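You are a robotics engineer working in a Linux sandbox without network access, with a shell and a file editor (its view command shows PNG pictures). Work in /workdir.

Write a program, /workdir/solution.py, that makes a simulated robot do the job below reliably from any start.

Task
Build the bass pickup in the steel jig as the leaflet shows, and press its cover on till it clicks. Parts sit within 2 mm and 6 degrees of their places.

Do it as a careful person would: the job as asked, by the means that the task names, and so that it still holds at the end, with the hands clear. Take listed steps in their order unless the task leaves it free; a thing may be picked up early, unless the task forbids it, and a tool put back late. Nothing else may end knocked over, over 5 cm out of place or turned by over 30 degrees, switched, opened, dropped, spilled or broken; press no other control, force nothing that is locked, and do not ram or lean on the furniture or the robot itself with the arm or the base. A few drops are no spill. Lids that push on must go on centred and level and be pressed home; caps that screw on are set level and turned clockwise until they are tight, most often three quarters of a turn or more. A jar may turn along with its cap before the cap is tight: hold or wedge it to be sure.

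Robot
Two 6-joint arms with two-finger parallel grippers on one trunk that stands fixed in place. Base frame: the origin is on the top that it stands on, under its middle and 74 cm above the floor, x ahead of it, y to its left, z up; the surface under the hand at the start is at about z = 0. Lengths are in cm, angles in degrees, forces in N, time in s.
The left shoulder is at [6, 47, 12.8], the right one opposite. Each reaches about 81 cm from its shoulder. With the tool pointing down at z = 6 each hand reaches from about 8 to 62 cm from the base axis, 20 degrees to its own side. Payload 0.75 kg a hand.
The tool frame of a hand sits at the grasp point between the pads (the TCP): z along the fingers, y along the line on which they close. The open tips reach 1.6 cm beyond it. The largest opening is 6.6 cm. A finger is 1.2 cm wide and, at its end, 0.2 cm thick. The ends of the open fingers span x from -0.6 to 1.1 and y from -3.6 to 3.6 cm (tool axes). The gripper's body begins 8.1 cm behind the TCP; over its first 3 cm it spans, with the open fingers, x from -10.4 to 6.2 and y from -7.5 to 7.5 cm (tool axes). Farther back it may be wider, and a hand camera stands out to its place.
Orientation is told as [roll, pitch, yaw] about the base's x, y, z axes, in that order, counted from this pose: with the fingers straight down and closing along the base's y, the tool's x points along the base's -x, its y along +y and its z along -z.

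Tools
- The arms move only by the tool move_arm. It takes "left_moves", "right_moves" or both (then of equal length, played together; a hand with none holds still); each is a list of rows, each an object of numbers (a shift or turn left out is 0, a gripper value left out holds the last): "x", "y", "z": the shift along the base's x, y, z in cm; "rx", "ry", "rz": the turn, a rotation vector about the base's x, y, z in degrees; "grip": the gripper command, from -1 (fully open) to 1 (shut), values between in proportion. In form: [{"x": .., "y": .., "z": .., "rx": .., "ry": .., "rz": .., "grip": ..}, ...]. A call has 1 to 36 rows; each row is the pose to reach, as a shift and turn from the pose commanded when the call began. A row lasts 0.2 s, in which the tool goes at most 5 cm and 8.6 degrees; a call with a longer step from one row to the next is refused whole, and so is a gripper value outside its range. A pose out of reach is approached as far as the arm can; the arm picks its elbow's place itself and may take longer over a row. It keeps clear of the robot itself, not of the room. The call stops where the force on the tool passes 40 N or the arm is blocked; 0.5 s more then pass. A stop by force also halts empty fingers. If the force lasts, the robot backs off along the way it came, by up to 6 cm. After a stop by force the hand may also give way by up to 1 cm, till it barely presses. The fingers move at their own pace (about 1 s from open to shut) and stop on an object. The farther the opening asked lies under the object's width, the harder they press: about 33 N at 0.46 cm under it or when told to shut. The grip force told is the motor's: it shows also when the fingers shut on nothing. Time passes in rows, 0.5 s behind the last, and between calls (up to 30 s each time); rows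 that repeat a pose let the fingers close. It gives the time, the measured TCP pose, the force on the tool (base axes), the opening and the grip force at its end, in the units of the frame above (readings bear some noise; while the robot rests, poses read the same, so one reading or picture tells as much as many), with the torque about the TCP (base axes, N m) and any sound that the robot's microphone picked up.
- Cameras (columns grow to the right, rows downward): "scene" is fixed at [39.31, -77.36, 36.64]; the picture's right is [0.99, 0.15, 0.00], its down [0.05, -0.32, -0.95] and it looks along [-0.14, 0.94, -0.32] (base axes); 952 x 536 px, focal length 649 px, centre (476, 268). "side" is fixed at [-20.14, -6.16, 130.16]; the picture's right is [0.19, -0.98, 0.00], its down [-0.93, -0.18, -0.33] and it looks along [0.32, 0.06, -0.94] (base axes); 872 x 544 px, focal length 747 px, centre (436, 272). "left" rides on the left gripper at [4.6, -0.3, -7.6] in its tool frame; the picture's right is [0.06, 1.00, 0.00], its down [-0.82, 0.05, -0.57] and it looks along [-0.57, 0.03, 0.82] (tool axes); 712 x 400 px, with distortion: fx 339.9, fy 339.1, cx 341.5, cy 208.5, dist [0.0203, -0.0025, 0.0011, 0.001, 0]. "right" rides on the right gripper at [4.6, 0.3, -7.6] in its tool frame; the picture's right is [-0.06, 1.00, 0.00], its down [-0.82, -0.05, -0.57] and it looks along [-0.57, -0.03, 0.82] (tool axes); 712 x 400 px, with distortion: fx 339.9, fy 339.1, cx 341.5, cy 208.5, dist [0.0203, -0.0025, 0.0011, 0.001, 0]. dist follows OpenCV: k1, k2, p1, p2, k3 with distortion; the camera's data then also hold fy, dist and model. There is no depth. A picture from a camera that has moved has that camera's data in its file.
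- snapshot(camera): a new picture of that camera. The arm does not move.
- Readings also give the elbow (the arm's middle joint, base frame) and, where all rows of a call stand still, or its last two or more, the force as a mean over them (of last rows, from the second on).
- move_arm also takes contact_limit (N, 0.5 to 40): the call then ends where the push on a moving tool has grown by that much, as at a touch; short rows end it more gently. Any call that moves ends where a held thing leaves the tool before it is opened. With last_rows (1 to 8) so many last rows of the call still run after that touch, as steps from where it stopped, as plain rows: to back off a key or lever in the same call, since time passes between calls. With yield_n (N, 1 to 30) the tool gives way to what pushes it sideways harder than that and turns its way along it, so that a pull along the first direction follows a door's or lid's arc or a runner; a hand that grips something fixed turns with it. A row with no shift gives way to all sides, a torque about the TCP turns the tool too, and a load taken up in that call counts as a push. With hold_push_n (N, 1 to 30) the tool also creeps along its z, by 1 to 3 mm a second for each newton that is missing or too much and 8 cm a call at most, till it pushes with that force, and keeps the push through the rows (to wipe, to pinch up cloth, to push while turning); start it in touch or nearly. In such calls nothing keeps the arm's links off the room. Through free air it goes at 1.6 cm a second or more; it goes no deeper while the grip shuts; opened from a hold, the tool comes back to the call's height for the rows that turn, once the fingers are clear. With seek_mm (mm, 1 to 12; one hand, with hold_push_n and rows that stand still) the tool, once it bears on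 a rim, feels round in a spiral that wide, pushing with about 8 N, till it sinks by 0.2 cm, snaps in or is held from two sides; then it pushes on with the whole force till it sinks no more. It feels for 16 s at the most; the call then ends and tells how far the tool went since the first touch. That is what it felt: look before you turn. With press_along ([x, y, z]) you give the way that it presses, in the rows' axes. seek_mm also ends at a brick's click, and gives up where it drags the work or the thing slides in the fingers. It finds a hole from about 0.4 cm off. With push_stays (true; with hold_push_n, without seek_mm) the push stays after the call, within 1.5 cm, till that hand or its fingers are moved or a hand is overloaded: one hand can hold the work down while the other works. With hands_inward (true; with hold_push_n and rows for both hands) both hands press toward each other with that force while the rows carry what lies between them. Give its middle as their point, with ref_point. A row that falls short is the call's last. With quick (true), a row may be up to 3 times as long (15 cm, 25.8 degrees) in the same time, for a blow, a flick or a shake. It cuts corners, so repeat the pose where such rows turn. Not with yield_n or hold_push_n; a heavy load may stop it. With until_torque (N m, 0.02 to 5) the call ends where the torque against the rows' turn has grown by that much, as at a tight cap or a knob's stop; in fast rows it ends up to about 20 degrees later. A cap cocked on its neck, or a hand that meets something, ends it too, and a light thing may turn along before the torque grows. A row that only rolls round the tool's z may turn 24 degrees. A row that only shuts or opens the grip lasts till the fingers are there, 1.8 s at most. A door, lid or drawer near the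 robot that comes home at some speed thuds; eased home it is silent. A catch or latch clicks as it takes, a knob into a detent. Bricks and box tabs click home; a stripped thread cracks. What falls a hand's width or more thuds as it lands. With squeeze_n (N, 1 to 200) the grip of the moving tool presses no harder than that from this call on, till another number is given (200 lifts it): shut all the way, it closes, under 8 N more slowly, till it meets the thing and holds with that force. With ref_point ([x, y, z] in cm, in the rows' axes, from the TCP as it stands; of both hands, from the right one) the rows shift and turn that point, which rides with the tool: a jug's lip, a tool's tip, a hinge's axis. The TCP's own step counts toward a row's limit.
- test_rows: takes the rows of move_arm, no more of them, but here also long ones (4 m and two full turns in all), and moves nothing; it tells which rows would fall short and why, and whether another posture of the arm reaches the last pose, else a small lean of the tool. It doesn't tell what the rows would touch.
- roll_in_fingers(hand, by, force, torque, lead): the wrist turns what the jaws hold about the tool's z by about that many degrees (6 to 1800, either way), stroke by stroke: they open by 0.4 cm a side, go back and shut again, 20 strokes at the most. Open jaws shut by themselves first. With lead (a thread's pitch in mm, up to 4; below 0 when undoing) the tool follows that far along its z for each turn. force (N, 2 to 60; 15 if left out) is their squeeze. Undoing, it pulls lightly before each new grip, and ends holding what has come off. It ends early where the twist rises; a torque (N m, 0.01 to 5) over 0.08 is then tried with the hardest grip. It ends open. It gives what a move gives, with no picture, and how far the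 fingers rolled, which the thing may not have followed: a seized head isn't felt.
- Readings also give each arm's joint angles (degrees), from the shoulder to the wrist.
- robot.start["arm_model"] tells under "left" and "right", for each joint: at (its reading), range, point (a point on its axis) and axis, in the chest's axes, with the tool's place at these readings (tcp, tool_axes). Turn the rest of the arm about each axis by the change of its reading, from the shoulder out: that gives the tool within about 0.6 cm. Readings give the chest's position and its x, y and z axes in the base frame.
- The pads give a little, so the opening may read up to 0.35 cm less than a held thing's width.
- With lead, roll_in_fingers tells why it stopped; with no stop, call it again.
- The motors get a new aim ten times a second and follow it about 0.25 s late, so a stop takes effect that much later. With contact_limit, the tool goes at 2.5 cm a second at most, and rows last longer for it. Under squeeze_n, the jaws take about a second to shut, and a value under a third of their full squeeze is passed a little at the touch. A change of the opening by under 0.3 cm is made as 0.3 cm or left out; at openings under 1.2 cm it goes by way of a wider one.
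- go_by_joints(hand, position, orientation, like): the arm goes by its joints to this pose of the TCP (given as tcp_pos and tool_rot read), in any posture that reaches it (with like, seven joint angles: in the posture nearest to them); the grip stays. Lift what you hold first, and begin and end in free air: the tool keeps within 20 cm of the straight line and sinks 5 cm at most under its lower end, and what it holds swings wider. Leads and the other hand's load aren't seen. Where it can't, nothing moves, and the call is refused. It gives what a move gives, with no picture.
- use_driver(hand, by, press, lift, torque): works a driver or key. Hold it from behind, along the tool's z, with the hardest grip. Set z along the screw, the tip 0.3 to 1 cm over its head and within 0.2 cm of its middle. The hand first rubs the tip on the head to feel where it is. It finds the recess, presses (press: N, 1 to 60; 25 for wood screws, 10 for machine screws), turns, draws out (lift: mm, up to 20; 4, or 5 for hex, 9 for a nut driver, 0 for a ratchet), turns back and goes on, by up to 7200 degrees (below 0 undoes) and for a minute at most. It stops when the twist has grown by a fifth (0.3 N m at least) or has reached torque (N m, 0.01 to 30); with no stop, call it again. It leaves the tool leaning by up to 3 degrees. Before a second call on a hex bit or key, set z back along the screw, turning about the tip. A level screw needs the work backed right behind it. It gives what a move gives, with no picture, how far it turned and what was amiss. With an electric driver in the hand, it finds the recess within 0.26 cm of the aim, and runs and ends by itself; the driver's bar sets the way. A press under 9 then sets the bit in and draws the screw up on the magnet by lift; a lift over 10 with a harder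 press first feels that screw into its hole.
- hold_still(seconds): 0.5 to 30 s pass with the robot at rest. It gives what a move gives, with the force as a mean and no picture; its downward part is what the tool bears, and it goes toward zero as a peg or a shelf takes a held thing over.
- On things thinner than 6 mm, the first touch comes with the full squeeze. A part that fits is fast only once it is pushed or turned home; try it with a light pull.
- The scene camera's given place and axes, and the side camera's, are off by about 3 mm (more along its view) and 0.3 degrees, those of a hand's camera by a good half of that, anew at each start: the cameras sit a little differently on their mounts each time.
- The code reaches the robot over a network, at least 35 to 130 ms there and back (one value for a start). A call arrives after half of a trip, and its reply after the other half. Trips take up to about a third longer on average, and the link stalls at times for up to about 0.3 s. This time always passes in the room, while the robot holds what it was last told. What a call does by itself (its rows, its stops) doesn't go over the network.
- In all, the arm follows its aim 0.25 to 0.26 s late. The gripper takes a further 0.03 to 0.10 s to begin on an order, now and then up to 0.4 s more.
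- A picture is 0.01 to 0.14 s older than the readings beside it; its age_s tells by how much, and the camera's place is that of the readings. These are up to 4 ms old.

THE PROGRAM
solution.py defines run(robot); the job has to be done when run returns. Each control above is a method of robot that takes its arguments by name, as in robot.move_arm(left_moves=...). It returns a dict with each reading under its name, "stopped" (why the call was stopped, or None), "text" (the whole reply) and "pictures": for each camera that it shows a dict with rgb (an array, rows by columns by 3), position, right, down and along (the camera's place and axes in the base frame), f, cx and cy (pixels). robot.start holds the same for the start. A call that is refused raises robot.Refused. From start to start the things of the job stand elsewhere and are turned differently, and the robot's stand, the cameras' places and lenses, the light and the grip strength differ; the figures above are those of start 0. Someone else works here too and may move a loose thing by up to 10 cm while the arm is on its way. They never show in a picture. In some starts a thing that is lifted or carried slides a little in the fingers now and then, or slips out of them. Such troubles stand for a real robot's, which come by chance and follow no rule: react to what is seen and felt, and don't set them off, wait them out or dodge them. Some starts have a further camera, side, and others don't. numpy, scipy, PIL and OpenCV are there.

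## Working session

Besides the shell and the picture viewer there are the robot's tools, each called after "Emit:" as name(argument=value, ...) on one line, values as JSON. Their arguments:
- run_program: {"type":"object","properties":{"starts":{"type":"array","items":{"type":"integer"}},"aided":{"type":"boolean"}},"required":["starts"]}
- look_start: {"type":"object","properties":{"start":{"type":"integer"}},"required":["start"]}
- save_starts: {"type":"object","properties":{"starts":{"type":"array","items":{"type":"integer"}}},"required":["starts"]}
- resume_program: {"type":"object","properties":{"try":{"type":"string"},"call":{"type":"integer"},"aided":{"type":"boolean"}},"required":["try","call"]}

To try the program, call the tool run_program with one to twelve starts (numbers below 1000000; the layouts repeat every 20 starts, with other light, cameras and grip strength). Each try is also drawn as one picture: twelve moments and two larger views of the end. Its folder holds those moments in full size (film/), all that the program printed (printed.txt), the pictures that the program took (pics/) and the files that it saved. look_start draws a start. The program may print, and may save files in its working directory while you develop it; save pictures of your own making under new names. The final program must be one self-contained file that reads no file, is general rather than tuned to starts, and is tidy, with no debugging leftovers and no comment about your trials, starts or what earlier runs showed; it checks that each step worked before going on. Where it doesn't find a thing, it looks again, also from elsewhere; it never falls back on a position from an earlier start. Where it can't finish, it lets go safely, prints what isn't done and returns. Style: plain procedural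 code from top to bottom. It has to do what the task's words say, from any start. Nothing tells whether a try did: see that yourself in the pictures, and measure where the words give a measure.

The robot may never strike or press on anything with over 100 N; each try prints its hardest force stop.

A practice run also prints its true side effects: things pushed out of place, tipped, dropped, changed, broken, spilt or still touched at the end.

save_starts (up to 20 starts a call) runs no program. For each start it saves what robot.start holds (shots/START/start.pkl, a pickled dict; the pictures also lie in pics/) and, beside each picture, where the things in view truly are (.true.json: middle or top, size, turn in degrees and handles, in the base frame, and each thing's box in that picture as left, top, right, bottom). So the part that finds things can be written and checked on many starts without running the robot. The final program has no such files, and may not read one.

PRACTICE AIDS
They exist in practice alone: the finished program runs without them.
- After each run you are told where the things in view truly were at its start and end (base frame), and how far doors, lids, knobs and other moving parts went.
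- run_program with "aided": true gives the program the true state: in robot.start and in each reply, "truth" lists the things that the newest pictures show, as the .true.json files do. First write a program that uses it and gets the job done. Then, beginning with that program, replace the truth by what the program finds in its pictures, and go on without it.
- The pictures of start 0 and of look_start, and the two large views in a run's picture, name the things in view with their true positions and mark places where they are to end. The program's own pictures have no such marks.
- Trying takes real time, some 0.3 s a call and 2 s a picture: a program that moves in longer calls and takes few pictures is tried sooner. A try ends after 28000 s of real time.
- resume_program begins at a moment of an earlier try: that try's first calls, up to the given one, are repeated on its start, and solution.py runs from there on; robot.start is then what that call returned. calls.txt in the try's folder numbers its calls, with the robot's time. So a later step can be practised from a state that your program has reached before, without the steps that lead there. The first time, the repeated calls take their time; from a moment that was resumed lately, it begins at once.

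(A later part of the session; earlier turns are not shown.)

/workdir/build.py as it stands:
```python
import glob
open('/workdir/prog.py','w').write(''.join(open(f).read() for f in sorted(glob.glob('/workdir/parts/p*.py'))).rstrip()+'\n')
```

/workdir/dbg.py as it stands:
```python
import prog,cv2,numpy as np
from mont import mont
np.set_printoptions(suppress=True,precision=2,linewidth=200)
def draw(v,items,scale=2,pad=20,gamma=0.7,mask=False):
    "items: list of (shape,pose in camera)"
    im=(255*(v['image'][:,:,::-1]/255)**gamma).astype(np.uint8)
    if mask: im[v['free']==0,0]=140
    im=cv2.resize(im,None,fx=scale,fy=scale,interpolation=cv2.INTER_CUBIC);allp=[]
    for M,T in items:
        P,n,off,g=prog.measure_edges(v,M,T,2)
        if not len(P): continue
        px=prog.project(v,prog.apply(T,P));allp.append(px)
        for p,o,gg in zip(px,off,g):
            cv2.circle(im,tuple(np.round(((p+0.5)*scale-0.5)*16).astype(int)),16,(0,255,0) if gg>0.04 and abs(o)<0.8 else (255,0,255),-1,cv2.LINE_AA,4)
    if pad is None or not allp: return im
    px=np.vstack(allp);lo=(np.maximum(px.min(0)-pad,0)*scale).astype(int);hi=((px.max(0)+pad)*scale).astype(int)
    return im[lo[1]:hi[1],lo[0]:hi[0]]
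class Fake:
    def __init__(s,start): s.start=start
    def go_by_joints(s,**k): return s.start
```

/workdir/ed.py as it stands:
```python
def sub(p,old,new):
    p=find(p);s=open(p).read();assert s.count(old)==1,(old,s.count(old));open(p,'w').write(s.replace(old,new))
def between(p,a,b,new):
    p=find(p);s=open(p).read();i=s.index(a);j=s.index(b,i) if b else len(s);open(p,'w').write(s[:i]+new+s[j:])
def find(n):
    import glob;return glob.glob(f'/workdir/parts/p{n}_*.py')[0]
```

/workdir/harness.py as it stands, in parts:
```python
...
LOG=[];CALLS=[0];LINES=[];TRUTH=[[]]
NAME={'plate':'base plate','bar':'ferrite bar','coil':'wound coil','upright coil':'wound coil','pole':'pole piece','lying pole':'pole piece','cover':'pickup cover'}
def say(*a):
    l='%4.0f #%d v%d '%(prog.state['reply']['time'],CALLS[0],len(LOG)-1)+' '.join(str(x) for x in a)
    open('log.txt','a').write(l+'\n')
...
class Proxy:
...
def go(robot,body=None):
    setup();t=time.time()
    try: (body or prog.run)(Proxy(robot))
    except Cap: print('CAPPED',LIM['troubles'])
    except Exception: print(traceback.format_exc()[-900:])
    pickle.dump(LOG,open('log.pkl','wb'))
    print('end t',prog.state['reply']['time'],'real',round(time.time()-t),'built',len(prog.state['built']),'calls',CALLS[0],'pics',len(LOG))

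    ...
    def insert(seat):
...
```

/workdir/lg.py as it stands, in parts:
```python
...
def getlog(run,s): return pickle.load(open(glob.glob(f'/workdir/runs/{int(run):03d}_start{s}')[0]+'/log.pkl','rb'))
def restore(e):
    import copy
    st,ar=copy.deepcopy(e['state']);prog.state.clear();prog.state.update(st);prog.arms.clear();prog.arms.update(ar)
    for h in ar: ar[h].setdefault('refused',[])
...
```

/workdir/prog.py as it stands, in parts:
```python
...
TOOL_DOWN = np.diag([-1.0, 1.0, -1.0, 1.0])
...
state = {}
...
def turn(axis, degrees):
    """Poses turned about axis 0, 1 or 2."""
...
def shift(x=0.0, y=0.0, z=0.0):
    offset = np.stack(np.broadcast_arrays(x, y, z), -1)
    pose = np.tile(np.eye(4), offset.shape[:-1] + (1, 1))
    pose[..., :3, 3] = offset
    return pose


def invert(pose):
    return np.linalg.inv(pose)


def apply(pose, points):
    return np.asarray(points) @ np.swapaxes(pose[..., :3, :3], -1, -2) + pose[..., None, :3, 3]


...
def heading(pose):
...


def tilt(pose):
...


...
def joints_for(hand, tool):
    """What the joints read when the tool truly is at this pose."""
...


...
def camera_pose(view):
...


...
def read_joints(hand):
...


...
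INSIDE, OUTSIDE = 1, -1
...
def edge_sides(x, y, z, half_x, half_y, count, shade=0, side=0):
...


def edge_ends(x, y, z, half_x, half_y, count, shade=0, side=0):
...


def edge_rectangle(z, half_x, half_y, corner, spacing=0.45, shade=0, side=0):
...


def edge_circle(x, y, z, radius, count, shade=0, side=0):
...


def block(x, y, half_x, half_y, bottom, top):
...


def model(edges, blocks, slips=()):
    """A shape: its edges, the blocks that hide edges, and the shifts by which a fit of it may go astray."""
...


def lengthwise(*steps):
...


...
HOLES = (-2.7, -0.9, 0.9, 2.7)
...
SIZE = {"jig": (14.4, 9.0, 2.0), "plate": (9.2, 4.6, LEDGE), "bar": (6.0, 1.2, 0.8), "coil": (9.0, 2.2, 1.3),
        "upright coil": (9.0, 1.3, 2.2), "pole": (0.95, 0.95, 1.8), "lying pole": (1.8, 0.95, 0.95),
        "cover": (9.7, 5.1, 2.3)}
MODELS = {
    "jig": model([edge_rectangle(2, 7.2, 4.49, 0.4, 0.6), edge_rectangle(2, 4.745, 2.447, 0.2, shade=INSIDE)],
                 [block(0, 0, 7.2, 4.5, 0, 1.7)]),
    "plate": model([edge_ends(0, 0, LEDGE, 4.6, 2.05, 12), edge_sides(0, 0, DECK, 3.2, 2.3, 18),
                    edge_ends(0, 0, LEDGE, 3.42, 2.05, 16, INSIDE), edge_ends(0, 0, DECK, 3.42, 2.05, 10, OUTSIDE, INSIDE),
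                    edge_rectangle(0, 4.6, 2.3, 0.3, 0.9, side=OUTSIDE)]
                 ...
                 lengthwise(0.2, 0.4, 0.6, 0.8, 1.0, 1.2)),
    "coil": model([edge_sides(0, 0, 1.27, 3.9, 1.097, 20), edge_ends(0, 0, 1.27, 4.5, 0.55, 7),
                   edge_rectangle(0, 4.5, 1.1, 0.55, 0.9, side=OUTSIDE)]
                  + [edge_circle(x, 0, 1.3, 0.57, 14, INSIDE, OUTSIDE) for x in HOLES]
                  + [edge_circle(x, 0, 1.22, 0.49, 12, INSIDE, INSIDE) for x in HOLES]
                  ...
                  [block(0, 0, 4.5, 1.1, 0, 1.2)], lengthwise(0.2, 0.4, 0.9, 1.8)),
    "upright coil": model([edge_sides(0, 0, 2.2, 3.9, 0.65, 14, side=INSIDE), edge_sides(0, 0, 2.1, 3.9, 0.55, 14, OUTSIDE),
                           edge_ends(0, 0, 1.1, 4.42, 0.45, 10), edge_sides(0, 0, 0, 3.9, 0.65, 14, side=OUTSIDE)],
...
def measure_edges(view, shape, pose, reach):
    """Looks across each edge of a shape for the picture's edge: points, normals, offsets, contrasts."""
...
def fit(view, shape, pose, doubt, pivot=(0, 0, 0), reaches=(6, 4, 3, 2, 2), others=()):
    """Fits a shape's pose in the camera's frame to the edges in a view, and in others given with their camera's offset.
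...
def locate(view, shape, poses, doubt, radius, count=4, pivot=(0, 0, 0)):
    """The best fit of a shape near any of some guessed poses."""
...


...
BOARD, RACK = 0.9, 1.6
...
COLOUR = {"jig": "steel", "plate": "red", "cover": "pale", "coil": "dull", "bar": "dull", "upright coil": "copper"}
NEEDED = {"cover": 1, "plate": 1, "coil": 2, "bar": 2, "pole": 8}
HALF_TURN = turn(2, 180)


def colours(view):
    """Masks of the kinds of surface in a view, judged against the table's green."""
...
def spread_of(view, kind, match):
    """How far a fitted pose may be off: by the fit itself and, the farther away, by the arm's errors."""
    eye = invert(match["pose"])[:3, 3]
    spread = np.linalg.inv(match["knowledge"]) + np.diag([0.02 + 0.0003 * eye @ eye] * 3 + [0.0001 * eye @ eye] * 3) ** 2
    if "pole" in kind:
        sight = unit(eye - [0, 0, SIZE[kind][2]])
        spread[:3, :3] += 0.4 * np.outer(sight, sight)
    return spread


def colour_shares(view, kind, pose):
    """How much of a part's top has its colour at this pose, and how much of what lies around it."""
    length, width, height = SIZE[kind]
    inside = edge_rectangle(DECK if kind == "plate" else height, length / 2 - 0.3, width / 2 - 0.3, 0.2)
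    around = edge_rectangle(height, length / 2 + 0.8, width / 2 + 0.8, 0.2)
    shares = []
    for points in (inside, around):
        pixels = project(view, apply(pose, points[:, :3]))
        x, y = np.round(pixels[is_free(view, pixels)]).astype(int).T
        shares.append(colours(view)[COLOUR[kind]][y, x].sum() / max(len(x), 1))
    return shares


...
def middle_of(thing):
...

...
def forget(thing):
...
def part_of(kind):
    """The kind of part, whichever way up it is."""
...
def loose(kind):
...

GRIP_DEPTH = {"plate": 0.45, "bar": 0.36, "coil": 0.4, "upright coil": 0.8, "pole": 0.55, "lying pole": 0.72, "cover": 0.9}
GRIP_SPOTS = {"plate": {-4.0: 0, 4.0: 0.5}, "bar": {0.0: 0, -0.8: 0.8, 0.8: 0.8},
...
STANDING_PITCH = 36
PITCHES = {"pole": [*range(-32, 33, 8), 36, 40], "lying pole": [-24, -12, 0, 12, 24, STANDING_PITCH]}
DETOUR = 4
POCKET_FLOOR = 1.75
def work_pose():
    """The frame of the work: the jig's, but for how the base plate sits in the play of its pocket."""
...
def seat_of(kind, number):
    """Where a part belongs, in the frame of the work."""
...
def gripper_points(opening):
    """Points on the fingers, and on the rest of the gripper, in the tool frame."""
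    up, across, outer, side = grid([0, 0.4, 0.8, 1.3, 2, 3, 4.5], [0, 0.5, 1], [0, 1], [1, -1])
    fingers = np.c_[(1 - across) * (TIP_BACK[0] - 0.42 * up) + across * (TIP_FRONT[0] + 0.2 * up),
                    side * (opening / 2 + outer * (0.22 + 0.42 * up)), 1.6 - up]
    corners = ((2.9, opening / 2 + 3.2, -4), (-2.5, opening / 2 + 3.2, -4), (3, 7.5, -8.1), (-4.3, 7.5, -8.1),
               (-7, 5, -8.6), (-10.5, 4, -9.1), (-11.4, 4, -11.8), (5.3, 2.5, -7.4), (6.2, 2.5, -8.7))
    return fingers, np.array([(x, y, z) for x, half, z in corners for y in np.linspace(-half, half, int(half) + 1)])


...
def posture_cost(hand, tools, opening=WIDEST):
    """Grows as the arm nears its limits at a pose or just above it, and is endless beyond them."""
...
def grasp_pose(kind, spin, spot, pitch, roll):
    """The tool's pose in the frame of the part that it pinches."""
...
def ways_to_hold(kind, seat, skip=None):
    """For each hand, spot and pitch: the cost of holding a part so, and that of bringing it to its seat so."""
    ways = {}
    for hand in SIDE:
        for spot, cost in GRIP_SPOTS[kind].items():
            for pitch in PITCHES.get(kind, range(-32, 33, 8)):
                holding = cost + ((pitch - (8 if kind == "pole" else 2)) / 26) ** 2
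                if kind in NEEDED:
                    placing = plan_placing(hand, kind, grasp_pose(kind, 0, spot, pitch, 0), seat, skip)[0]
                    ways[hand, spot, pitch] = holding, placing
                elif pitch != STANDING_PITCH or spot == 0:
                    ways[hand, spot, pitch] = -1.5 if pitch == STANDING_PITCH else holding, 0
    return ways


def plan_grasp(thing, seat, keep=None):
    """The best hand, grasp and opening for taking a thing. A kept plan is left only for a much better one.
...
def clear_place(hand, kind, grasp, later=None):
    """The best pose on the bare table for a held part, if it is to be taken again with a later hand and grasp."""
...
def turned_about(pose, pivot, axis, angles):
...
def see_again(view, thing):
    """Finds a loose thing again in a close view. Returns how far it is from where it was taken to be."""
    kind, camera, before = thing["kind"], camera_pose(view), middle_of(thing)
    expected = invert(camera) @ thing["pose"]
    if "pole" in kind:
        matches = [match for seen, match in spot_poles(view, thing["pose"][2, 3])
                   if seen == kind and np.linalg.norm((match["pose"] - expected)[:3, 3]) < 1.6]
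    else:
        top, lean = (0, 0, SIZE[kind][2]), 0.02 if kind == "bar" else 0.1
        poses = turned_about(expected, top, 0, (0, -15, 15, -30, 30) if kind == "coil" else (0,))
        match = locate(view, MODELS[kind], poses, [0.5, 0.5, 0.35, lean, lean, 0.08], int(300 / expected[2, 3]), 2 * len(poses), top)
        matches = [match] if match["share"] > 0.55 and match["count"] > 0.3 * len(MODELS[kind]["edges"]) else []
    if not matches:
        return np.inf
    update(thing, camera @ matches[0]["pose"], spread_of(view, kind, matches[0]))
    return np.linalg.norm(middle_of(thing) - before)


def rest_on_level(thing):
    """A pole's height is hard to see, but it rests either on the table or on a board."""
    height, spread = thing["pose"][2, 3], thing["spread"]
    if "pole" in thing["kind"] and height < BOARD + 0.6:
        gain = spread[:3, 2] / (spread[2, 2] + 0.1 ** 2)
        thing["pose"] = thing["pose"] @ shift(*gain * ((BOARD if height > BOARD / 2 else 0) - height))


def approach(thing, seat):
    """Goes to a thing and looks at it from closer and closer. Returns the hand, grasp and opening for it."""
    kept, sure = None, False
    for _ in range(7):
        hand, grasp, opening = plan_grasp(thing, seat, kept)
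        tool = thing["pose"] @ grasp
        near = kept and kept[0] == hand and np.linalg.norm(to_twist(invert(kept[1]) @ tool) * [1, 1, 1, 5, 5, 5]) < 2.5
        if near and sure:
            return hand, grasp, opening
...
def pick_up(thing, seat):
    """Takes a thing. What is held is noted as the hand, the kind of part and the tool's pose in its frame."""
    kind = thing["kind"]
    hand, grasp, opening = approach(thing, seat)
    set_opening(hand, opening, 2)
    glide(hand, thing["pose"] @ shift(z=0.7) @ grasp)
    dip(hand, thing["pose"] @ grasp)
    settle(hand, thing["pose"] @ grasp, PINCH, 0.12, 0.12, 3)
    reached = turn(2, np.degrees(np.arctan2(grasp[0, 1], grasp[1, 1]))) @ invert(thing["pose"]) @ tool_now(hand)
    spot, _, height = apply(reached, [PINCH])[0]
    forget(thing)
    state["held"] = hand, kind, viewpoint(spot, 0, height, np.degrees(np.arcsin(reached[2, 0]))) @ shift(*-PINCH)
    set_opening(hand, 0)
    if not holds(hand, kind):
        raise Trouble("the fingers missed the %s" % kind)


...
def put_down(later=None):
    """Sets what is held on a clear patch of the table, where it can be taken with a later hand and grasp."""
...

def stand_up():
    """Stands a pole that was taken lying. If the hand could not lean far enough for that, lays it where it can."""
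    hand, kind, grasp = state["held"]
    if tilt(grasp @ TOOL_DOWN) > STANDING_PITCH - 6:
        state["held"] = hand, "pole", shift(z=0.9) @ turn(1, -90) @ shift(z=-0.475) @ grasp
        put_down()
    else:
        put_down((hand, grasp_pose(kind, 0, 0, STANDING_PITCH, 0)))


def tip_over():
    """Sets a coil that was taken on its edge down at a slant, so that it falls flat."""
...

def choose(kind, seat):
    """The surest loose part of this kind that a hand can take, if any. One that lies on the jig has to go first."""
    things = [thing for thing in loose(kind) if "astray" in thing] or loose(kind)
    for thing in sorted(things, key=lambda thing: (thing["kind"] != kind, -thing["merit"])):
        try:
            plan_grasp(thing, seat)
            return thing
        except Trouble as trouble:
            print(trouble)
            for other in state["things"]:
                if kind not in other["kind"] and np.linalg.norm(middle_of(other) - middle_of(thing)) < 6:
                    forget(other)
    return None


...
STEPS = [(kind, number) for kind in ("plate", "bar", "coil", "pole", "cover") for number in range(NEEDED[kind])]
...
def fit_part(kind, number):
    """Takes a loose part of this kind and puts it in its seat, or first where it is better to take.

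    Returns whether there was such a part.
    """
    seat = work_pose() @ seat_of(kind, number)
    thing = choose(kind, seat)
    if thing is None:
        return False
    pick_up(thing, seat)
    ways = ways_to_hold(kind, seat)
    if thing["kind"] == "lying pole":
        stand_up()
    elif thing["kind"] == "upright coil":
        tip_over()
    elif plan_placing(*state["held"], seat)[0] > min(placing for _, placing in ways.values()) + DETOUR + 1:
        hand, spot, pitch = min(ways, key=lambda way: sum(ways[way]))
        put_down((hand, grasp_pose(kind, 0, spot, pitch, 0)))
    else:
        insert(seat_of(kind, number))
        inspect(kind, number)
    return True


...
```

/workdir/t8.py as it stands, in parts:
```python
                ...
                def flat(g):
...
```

View /workdir/tmp/v.png

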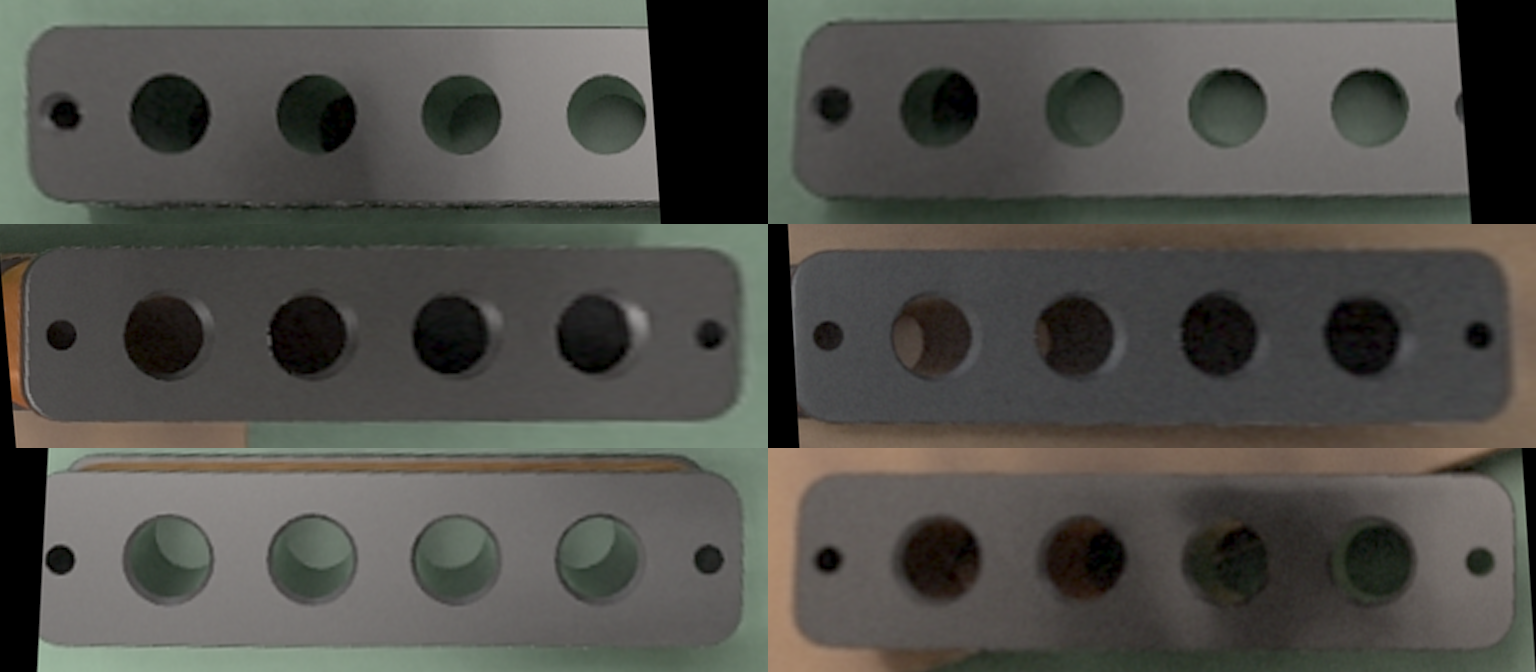

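```bash
cd /workdir; cp -r parts parts_c12; python3 - <<'E'
from ed import *
sub(3,'''        "upright coil": (9.0, 1.3, 2.2), "pole": (0.95, 0.95, 1.8), "lying pole": (1.8, 0.95, 0.95),
        "cover": (9.7, 5.1, 2.3)}
''','''        "upright coil": (9.0, 1.3, 2.2), "upturned coil": (9.0, 2.2, 1.3), "pole": (0.95, 0.95, 1.8),
        "lying pole": (1.8, 0.95, 0.95), "cover": (9.7, 5.1, 2.3)}
COIL_OUTLINE = [edge_sides(0, 0, 1.27, 3.9, 1.097, 20), edge_ends(0, 0, 1.27, 4.5, 0.55, 7),
                edge_rectangle(0, 4.5, 1.1, 0.55, 0.9, side=OUTSIDE)]
''')
sub(3,'''    "coil": model([edge_sides(0, 0, 1.27, 3.9, 1.097, 20), edge_ends(0, 0, 1.27, 4.5, 0.55, 7),
                   edge_rectangle(0, 4.5, 1.1, 0.55, 0.9, side=OUTSIDE)]
                  + [edge_circle(x, 0, 1.3, 0.57, 14, INSIDE, OUTSIDE) for x in HOLES]''','''    "coil": model(COIL_OUTLINE + [edge_circle(x, 0, 1.3, 0.57, 14, INSIDE, OUTSIDE) for x in HOLES]''')
sub(3,'''    "upright coil": model(''','''    "upturned coil": model(COIL_OUTLINE + [edge_circle(x, 0, 1.3, 0.5, 24) for x in HOLES],
                           [block(0, 0, 4.5, 1.1, 0, 1.2)], lengthwise(0.2, 0.4, 0.9, 1.8)),
    "upright coil": model(''')
sub(4,'''HALF_TURN = turn(2, 180)
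''','''ROUNDED = ("pole", "lying pole", "upright coil")
HALF_TURN = turn(2, 180)
''')
sub(4,'''    if "pole" in kind:
        sight''','''    if kind in ROUNDED:
        sight''')
sub(4,'''def colour_shares(view, kind, pose):
    """How much of a part's top has its colour at this pose, and how much of what lies around it."""''','''def colour_shares(view, kind, pose, colour=None):
    """How much of a part's top at this pose has a colour, by default its own, and how much of what lies around it."""''')
sub(4,'colours(view)[COLOUR[kind]][y, x]','colours(view)[colour or COLOUR[kind]][y, x]')
between(5,'GRIP_DEPTH = ','DETOUR = 4','''GRIP_DEPTH = {"plate": 0.45, "bar": 0.36, "coil": 0.4, "upright coil": 0.8, "upturned coil": 0.8, "pole": 0.55,
              "lying pole": 0.72, "cover": 0.9}
# The places along a part at which it may be pinched, with the cost of each.
GRIP_SPOTS = {"plate": {-4.0: 0, 4.0: 0.5}, "bar": {0.0: 0, -0.8: 0.8, 0.8: 0.8},
              "coil": {-1.0: 0, 0.5: 0.2, -2.5: 0.5, 2.5: 0.9}, "upright coil": {0.0: 0, -2.0: 0.3, 2.0: 0.3},
              "upturned coil": {3.5: 0, 0.0: 0.1, -2.0: 0.3}, "pole": {0.0: 0},
              "lying pole": {0.0: 0, -0.3: 0.2, 0.3: 0.2, -0.55: 0.5, 0.55: 0.5},
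              "cover": {-3.2: 0, -1.0: 1.0, 1.0: 1.2, 3.2: 1.2}}
GAP_TO_TAKE, GAP_TO_LET_GO = 1.1, 0.5
# A part that has to be raised on its end is taken at this spot, with the hand leaning far over.
RAISING_SPOT, RAISING_PITCH = {"lying pole": 0.0, "upturned coil": 3.5}, 36
PITCHES = {"pole": [*range(-32, 33, 8), 36, 40], **dict.fromkeys(RAISING_SPOT, [-24, -12, 0, 12, 24, RAISING_PITCH])}
''')
sub(5,'''                elif pitch != STANDING_PITCH or spot == 0:
                    ways[hand, spot, pitch] = -1.5 if pitch == STANDING_PITCH else holding, 0''','''                elif pitch != RAISING_PITCH or spot == RAISING_SPOT[kind]:
                    ways[hand, spot, pitch] = -1.5 if pitch == RAISING_PITCH else holding, 0''')
sub(7,'''        poses = turned_about(expected, top, 0, (0, -15, 15, -30, 30) if kind == "coil" else (0,))
        match = locate(view, MODELS[kind], poses, [0.5, 0.5, 0.35, lean, lean, 0.08], int(300 / expected[2, 3]), 2 * len(poses), top)
        matches = [match] if match["share"] > 0.55 and match["count"] > 0.3 * len(MODELS[kind]["edges"]) else []
    if not matches:''','''        flat_coil = SIZE[kind] == SIZE["coil"]
        poses = turned_about(expected, top, 0, (0, -15, 15, -30, 30) if flat_coil else (0,))
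        match = locate(view, MODELS[kind], poses, [0.5, 0.5, 0.35, lean, lean, 0.08], int(300 / expected[2, 3]), 2 * len(poses), top)
        on_edge = flat_coil and colour_shares(view, kind, match["pose"], "copper")[0] > 0.3
        matches = [match] if match["share"] > 0.55 and match["count"] > 0.3 * len(MODELS[kind]["edges"]) and not on_edge else []
    if not matches:''')
sub(7,'''    """A pole's height is hard to see, but it rests either on the table or on a board."""''','''    """A rounded part's height is hard to see, but it rests either on the table or on a board."""''')
sub(7,'''    if "pole" in thing["kind"] and height < BOARD + 0.6:''','''    if thing["kind"] in ROUNDED and height < BOARD + 0.6:''')
sub(7,'''def approach(thing, seat):''','''def shows_underside(view, pose):
    """Whether the holes in a coil's face lack the chamfer that they have on its top."""
    pose = fit(view, MODELS["upturned coil"], pose, [0.2, 0.2, 0.2, 0.05, 0.05, 0.05], (0, 0, 1.3), (3, 2, 2))["pose"]
    shares = []
    for radius in (0.5, 0.56, 0.58, 0.6, 0.62):
        _, _, offset, contrast = measure_edges(view, model([edge_circle(x, 0, 1.3, radius, 32) for x in HOLES], []), pose, 2)
        shares.append(np.sum(np.minimum(contrast / 0.05, 1) * (abs(offset) < 0.4)) / (len(offset) + 1))
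    return shares[0] - max(shares[1:]) > 0.68


def approach(thing, seat):''')
sub(7,'''            rest_on_level(thing)
        else:''','''            rest_on_level(thing)
            if thing["kind"] == "coil" and shows_underside(view, invert(camera_pose(view)) @ thing["pose"]):
                thing["kind"] = "upturned coil"
        else:''')
sub(7,'''    kind = thing["kind"]
    hand, grasp, opening = approach(thing, seat)
''','''    hand, grasp, opening = approach(thing, seat)
    kind = thing["kind"]
''')
between(7,'def stand_up():','def choose(','''def set_right():
    """Puts down a part that was taken the wrong way up, so that it comes to rest the right way up.

    A pole is stood on its end. A coil is set down at a slant, on an edge or an end, and falls flat.
    If the hand could not lean far enough to raise the part, it is laid where the hand can.
    """
    hand, kind, grasp = state["held"]
    if kind in RAISING_SPOT and tilt(grasp @ TOOL_DOWN) < RAISING_PITCH - 6:
        return put_down((hand, grasp_pose(kind, 0, RAISING_SPOT[kind], RAISING_PITCH, 0)))
    righting = {"lying pole": shift(z=0.9) @ turn(1, -90) @ shift(z=-0.475),
                "upright coil": shift(y=-1.1) @ turn(0, -45) @ shift(y=-0.65),
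                "upturned coil": shift(x=4.5) @ turn(1, -112) @ shift(4.5, 0, -1.3)}
    state["held"] = hand, kind, righting[kind] @ grasp
    put_down()
    state["things"][-1]["kind"] = part_of(kind)


''')
sub(7,'''    if thing["kind"] == "lying pole":
        stand_up()
    elif thing["kind"] == "upright coil":
        tip_over()
''','''    if thing["kind"] != kind:
        set_right()
''')
E
sed -i "s/'upright coil':'wound coil',/'upright coil':'wound coil','upturned coil':'wound coil',/" harness.py
python3 build.py; grep -n STANDING prog.py
cat > t67.py <<'E'
from lg import *
import re
P=prog;S=P.state
for r,s in ((48,116),(48,113),(47,106),(47,100),(47,110)):
    L=getlog(r,s)
    ks=[int(m[1]) for m in (re.match(r'\s*\d+ #\d+ v(\d+)   again (\S+) coil',l) for l in open(f'runs/{r:03d}_start{s}/log.txt')) if m]
    e=L[ks[0]];restore(e);P.read_joints=lambda h:e['q']
    for t in P.loose('coil'):
        t['kind']='upturned coil';seat=P.work_pose()@P.seat_of('coil',0)
        try:
            h,g,o=P.plan_grasp(t,seat)
            P.read_joints=lambda hh:P.joints_for(hh,t['pose']@g)
            print(s,h,P.middle_of(t).round(1),'tilt',P.tilt(g@P.TOOL_DOWN).round(),P.apply(g,[P.PINCH]).round(1),P.read_joints(h).round())
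            g2=P.shift(x=4.5) @ P.turn(1, -112) @ P.shift(4.5, 0, -1.3)@P.grasp_pose('upturned coil',0,3.5,36,0)
            P.forget(t)
            pl=P.clear_place(h,'upturned coil',g2);print('   place',pl[:2,3],round(P.heading(pl)),P.joints_for(h,pl@g2).round(),P.posture_cost(h,(pl@g2)[None]))
        except P.Trouble as x: print(s,x)
E
python3 t67.py
```

```text
116 left [30.1 30.7  1.7] tilt 36.0 [[-3.5  0.   0.7]] [ 54. -14. 151. -37.  33. -97.]
   place [35. 34.] -90 [ -12.   18.  133.   75.   84. -156.] [0.]
116 left [18.6 15.5  1.9] tilt 0.0 [[3.5 0.  0.5]] [  73.    6.  123.    2.   53. -125.]
   place [25.  6.] -90 [  49.   18.  133.  131.   56. -163.] [0.01]
113 left [21.1 27.7  1.6] tilt 36.0 [[-3.5  0.   0.7]] [ 66.  21. 110. -14.  84. -16.]
   place [25. 10.] -90 [  44.   15.  140.  124.   61. -158.] [0.]
113 left [29.1 36.7  1.8] tilt 0.0 [[3.5 0.  0.5]] [  5.  -0. 135.  24.  49.  11.]
   place [35. 42.] -90 [ -25.   21.  127.   60.   92. -151.] [0.]
106 left [14.7 26.2  1.7] tilt 0.0 [[-3.5  0.   0.5]] [ 66. -11. 143.  13.  44. -52.]
   place [15. 30.] 180 [  30.   21.  127.   34.  106. -165.] [0.08]
106 left [26.1 15.7  1.6] tilt 0.0 [[-3.5  0.   0.5]] [ 62.  12. 114.   3.  55. -91.]
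   place [27.  0.] -90 [  52.   24.  121.  133.   52. -154.] [0.02]
100 left [22.8 32.8  1.5] tilt 36.0 [[-3.5  0.   0.7]] [ 47.  12. 119.  -2.  76. -24.]
   place [25. 42.] 90 [ 50.  19. 131. -34. 100. 158.] [0.]
100 left [37.2 13.8  1.3] tilt 0.0 [[0.  0.  0.5]] [  50.   39.   73.   -6.   86. -124.]
   place [41.  6.] -90 [  30.   32.  105.  109.   59. -141.] [0.]
110 left [26.6 37.4  1.3] tilt 36.0 [[-3.5  0.   0.7]] [ 58.  -0. 139. -31.  59. -39.]
   place [15. 30.] -150 [  17.   15.  139.   44.   94. -162.] [0.]
110 left [37.3 21.9  1.7] tilt 36.0 [[3.5 0.  0.7]] [ 15.  18. 115.  43.  57.  60.]
   place [45. 10.] -90 [  25.   34.  101.   97.   62. -134.] [0.]
```

```bash
cd /workdir; python3 - <<'E'
from ed import *
sub(5,'''(5.3, 2.5, -7.4), (6.2, 2.5, -8.7))''','''(5.3, 2.5, -7.4), (6.2, 2.5, -8.7),
               (4, 3, -23), (-4, 3, -23))''')
E
python3 build.py
cat >> harness.py <<'E'

def flips():
    "pretends once for each coil that it is upturned, and stops after the coils"
    P=prog;S=P.state;real=P.shows_underside;done=set()
    def f(view,pose):
        r=real(view,pose);key=len(S['built']);say('  underside',r,'' if key in done else 'FORCED')
        if key not in done: done.add(key);return True
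        return r
    P.shows_underside=f
    P.STEPS[:]=P.STEPS[:5];P.press_cover=lambda:True
E
cat > solution.py <<'E'
import sys;sys.path.insert(0,'/workdir')
import harness
def run(robot):
    harness.flips();harness.go(robot)
E
```

```text
(no output)
```

Emit:
run_program(starts=[40,41,42,46], aided=true)

```text
start 40: the program ran to its end; ended at 465 s after 227 calls; force stops 0; side effects: none; picture: runs/050_start40/film.png
truly, at the start (base frame, cm): base plate middle [40.8, 23.5, 1.8], turned -90.0 degrees; ferrite bar middle [22.2, 23.5, 2.0], turned -90.0 degrees; wound coil middle [37.5, 13.8, 1.2], turned 6.0 degrees; ferrite bar middle [26.8, 23.5, 2.0], turned -90.0 degrees; wound coil middle [22.9, 32.6, 1.5], turned -70.0 degrees; pole piece middle [41.0, -21.9, 1.8], turned 163.0 degrees; pole piece middle [17.4, -20.8, 0.9], turned 127.0 degrees; pole piece middle [16.8, -24.7, 0.9], turned 5.0 degrees; pole piece middle [18.6, -32.4, 0.9], turned 89.0 degrees; pole piece middle [42.5, -15.5, 1.8], turned -98.0 degrees; pole piece middle [35.4, -20.3, 1.8], turned 56.0 degrees; pole piece middle [34.4, -25.7, 1.8], turned -50.0 degrees; pole piece middle [34.0, -13.7, 1.8], turned -93.0 degrees; pickup cover middle [42.7, -8.5, 2.0], turned -91.0 degrees; pole board middle [32.8, -17.5, 0.7], turned -90.0 degrees; coil board middle [32.0, 23.5, 0.8], turned -90.0 degrees
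truly, at the end (base frame, cm): base plate middle [30.0, 3.0, 2.6], turned 90.0 degrees; ferrite bar middle [28.8, 3.0, 2.4], turned -90.0 degrees; wound coil middle [31.1, 3.0, 3.5], turned 90.0 degrees; ferrite bar middle [31.1, 3.0, 2.4], turned -90.0 degrees; wound coil middle [28.8, 3.0, 3.5], turned -90.0 degrees; pole piece middle [41.0, -21.9, 1.8], turned 163.0 degrees; pole piece middle [17.4, -20.8, 0.9], turned 127.0 degrees; pole piece middle [16.8, -24.7, 0.9], turned 5.0 degrees; pole piece middle [18.6, -32.4, 0.9], turned 89.0 degrees; pole piece middle [42.5, -15.5, 1.8], turned -98.0 degrees; pole piece middle [35.4, -20.3, 1.8], turned 56.0 degrees; pole piece middle [34.4, -25.7, 1.8], turned -50.0 degrees; pole piece middle [34.0, -13.7, 1.8], turned -93.0 degrees; pickup cover middle [42.7, -8.5, 2.0], turned -91.0 degrees; coil board middle [32.0, 23.5, 0.8], turned -90.0 degrees; pole board middle [32.8, -17.5, 0.7], turned -90.0 degrees
the upturned coil is not where it was
The pickup is built and its cover has clicked home.
end t 465.2 real 390 built 5 calls 227 pics 71

start 41: the program ran to its end; ended at 430 s after 211 calls; force stops 0; side effects: none; picture: runs/050_start41/film.png
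truly, at the start (base frame, cm): base plate middle [35.3, 33.1, 1.8], turned 113.0 degrees; ferrite bar middle [17.9, 28.9, 2.0], turned -95.0 degrees; wound coil middle [26.7, 20.9, 1.6], turned 157.0 degrees; ferrite bar middle [22.5, 28.4, 2.0], turned -95.0 degrees; wound coil middle [23.3, 36.8, 1.6], turned -26.0 degrees; pole piece middle [19.9, -8.0, 1.8], turned -95.0 degrees; pole piece middle [11.1, -21.6, 0.9], turned 111.0 degrees; pole piece middle [19.6, -24.3, 0.9], turned -69.0 degrees; pole piece middle [19.4, -10.5, 1.8], turned -78.0 degrees; pole piece middle [27.4, -19.3, 1.8], turned 25.0 degrees; pole piece middle [26.8, -7.2, 1.8], turned 146.0 degrees; pole piece middle [21.8, -20.4, 1.8], turned 143.0 degrees; pole piece middle [36.0, -4.6, 1.8], turned -51.0 degrees; pickup cover middle [38.5, -20.1, 1.9], turned -34.0 degrees; pole board middle [27.0, -12.5, 0.7], turned -90.0 degrees; coil board middle [27.7, 28.0, 0.8], turned -95.0 degrees
truly, at the end (base frame, cm): base plate middle [25.0, 8.0, 2.6], turned -90.0 degrees; ferrite bar middle [26.1, 8.0, 2.4], turned 90.0 degrees; wound coil middle [23.9, 8.0, 3.5], turned -90.0 degrees; ferrite bar middle [23.8, 8.0, 2.4], turned -90.0 degrees; wound coil middle [26.2, 8.0, 3.5], turned -90.0 degrees; pole piece middle [19.9, -8.0, 1.8], turned -95.0 degrees; pole piece middle [11.1, -21.6, 0.9], turned 111.0 degrees; pole piece middle [19.6, -24.3, 0.9], turned -69.0 degrees; pole piece middle [19.4, -10.5, 1.8], turned -78.0 degrees; pole piece middle [27.4, -19.3, 1.8], turned 25.0 degrees; pole piece middle [26.8, -7.2, 1.8], turned 146.0 degrees; pole piece middle [21.8, -20.4, 1.8], turned 143.0 degrees; pole piece middle [36.0, -4.6, 1.8], turned -51.0 degrees; pickup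 cover middle [38.5, -20.1, 1.9], turned -34.0 degrees; coil board middle [27.7, 28.0, 0.8], turned -95.0 degrees; pole board middle [27.0, -12.5, 0.7], turned -90.0 degrees
the coil is not where it was
The pickup is built and its cover has clicked home.
end t 429.8 real 363 built 5 calls 211 pics 66

start 42: the program ran to its end; ended at 462 s after 239 calls; force stops 0; side effects: none; picture: runs/050_start42/film.png
truly, at the start (base frame, cm): base plate middle [37.6, 14.0, 1.5], turned 1.0 degrees; ferrite bar middle [22.2, 23.5, 2.0], turned -90.0 degrees; wound coil middle [44.4, 22.5, 1.6], turned -75.0 degrees; ferrite bar middle [26.8, 23.5, 2.0], turned -90.0 degrees; wound coil middle [35.0, 23.5, 1.6], turned -90.0 degrees; pole piece middle [26.4, -21.9, 1.8], turned -25.0 degrees; pole piece middle [13.4, -27.4, 0.9], turned 78.0 degrees; pole piece middle [20.5, -22.3, 1.8], turned -22.0 degrees; pole piece middle [20.3, -17.8, 1.8], turned 35.0 degrees; pole piece middle [34.8, -10.0, 1.8], turned -155.0 degrees; pole piece middle [37.2, -15.7, 1.8], turned -21.0 degrees; pole piece middle [43.2, -14.2, 1.8], turned -79.0 degrees; pole piece middle [33.5, -24.0, 1.8], turned -132.0 degrees; pickup cover middle [41.0, -23.4, 2.1], turned -140.0 degrees; steel pickup jig middle [30.0, 3.0, 1.0], turned -90.0 degrees; pole board middle [32.0, -17.5, 0.7], turned -90.0 degrees
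truly, at the end (base frame, cm): base plate middle [30.0, 3.0, 2.6], turned -90.0 degrees; ferrite bar middle [28.9, 3.1, 2.4], turned -90.0 degrees; wound coil middle [28.9, 3.0, 3.5], turned 90.0 degrees; ferrite bar middle [31.2, 3.0, 2.4], turned -90.0 degrees; wound coil middle [31.1, 3.1, 3.5], turned 90.0 degrees; pole piece middle [26.4, -21.9, 1.8], turned -25.0 degrees; pole piece middle [13.4, -27.4, 0.9], turned 78.0 degrees; pole piece middle [20.5, -22.3, 1.8], turned -22.0 degrees; pole piece middle [20.3, -17.8, 1.8], turned 35.0 degrees; pole piece middle [34.8, -10.0, 1.8], turned -155.0 degrees; pole piece middle [37.2, -15.7, 1.8], turned -21.0 degrees; pole piece middle [43.2, -14.2, 1.8], turned -79.0 degrees; pole piece middle [33.5, -24.0, 1.8], turned -132.0 degrees; pickup cover middle [41.0, -23.4, 2.1], turned -140.0 degrees; coil board middle [31.8, 23.4, 0.8], turned -90.0 degrees; pole board middle [32.0, -17.5, 0.7], turned -90.0 degrees
The pickup is built and its cover has clicked home.
end t 461.6 real 426 built 5 calls 239 pics 81

start 46: the program ran to its end; ended at 602 s after 288 calls; force stops 0; side effects: none; picture: runs/050_start46/film.png
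truly, at the start (base frame, cm): base plate middle [29.8, 26.3, 1.6], turned -157.0 degrees; ferrite bar middle [7.7, 16.7, 2.0], turned -89.0 degrees; wound coil middle [14.2, 26.4, 1.4], turned -111.0 degrees; ferrite bar middle [12.3, 16.7, 2.0], turned -89.0 degrees; wound coil middle [25.6, 15.7, 1.6], turned -153.0 degrees; pole piece middle [23.5, -14.2, 1.8], turned -178.0 degrees; pole piece middle [1.2, -30.5, 0.9], turned -130.0 degrees; pole piece middle [4.1, -34.4, 0.9], turned -47.0 degrees; pole piece middle [10.3, -34.0, 0.9], turned 85.0 degrees; pole piece middle [18.5, -14.3, 1.8], turned -152.0 degrees; pole piece middle [21.5, -29.7, 1.8], turned -86.0 degrees; pole piece middle [28.6, -17.0, 1.8], turned -84.0 degrees; pole piece middle [18.5, -31.2, 0.5], turned -175.0 degrees; pickup cover middle [23.2, -21.6, 2.1], turned -89.0 degrees; leaflet middle [42.5, -2.0, 13.3], turned -90.0 degrees; steel pickup jig middle [15.0, -2.0, 1.0], turned -90.0 degrees
truly, at the end (base frame, cm): base plate middle [15.0, -2.0, 2.6], turned 90.0 degrees; ferrite bar middle [13.8, -2.0, 2.4], turned -89.0 degrees; wound coil middle [13.8, -2.0, 3.5], turned 90.0 degrees; ferrite bar middle [16.2, -2.0, 2.4], turned -90.0 degrees; wound coil middle [16.2, -2.0, 3.5], turned 90.0 degrees; pole piece middle [23.5, -14.2, 1.8], turned -178.0 degrees; pole piece middle [1.2, -30.5, 0.9], turned -130.0 degrees; pole piece middle [4.1, -34.4, 0.9], turned -47.0 degrees; pole piece middle [10.3, -34.0, 0.9], turned 85.0 degrees; pole piece middle [18.5, -14.3, 1.8], turned -152.0 degrees; pole piece middle [21.5, -29.7, 1.8], turned -86.0 degrees; pole piece middle [28.6, -17.0, 1.8], turned -84.0 degrees; pole piece middle [18.5, -31.2, 0.5], turned -175.0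 degrees; pickup cover middle [23.2, -21.6, 2.1], turned -89.0 degrees; pole board middle [17.2, -21.7, 0.7], turned -89.0 degrees; coil board middle [17.5, 16.8, 0.8], turned -89.0 degrees
the upturned coil is not where it was
The pickup is built and its cover has clicked home.
end t 601.9 real 527 built 5 calls 288 pics 85
```

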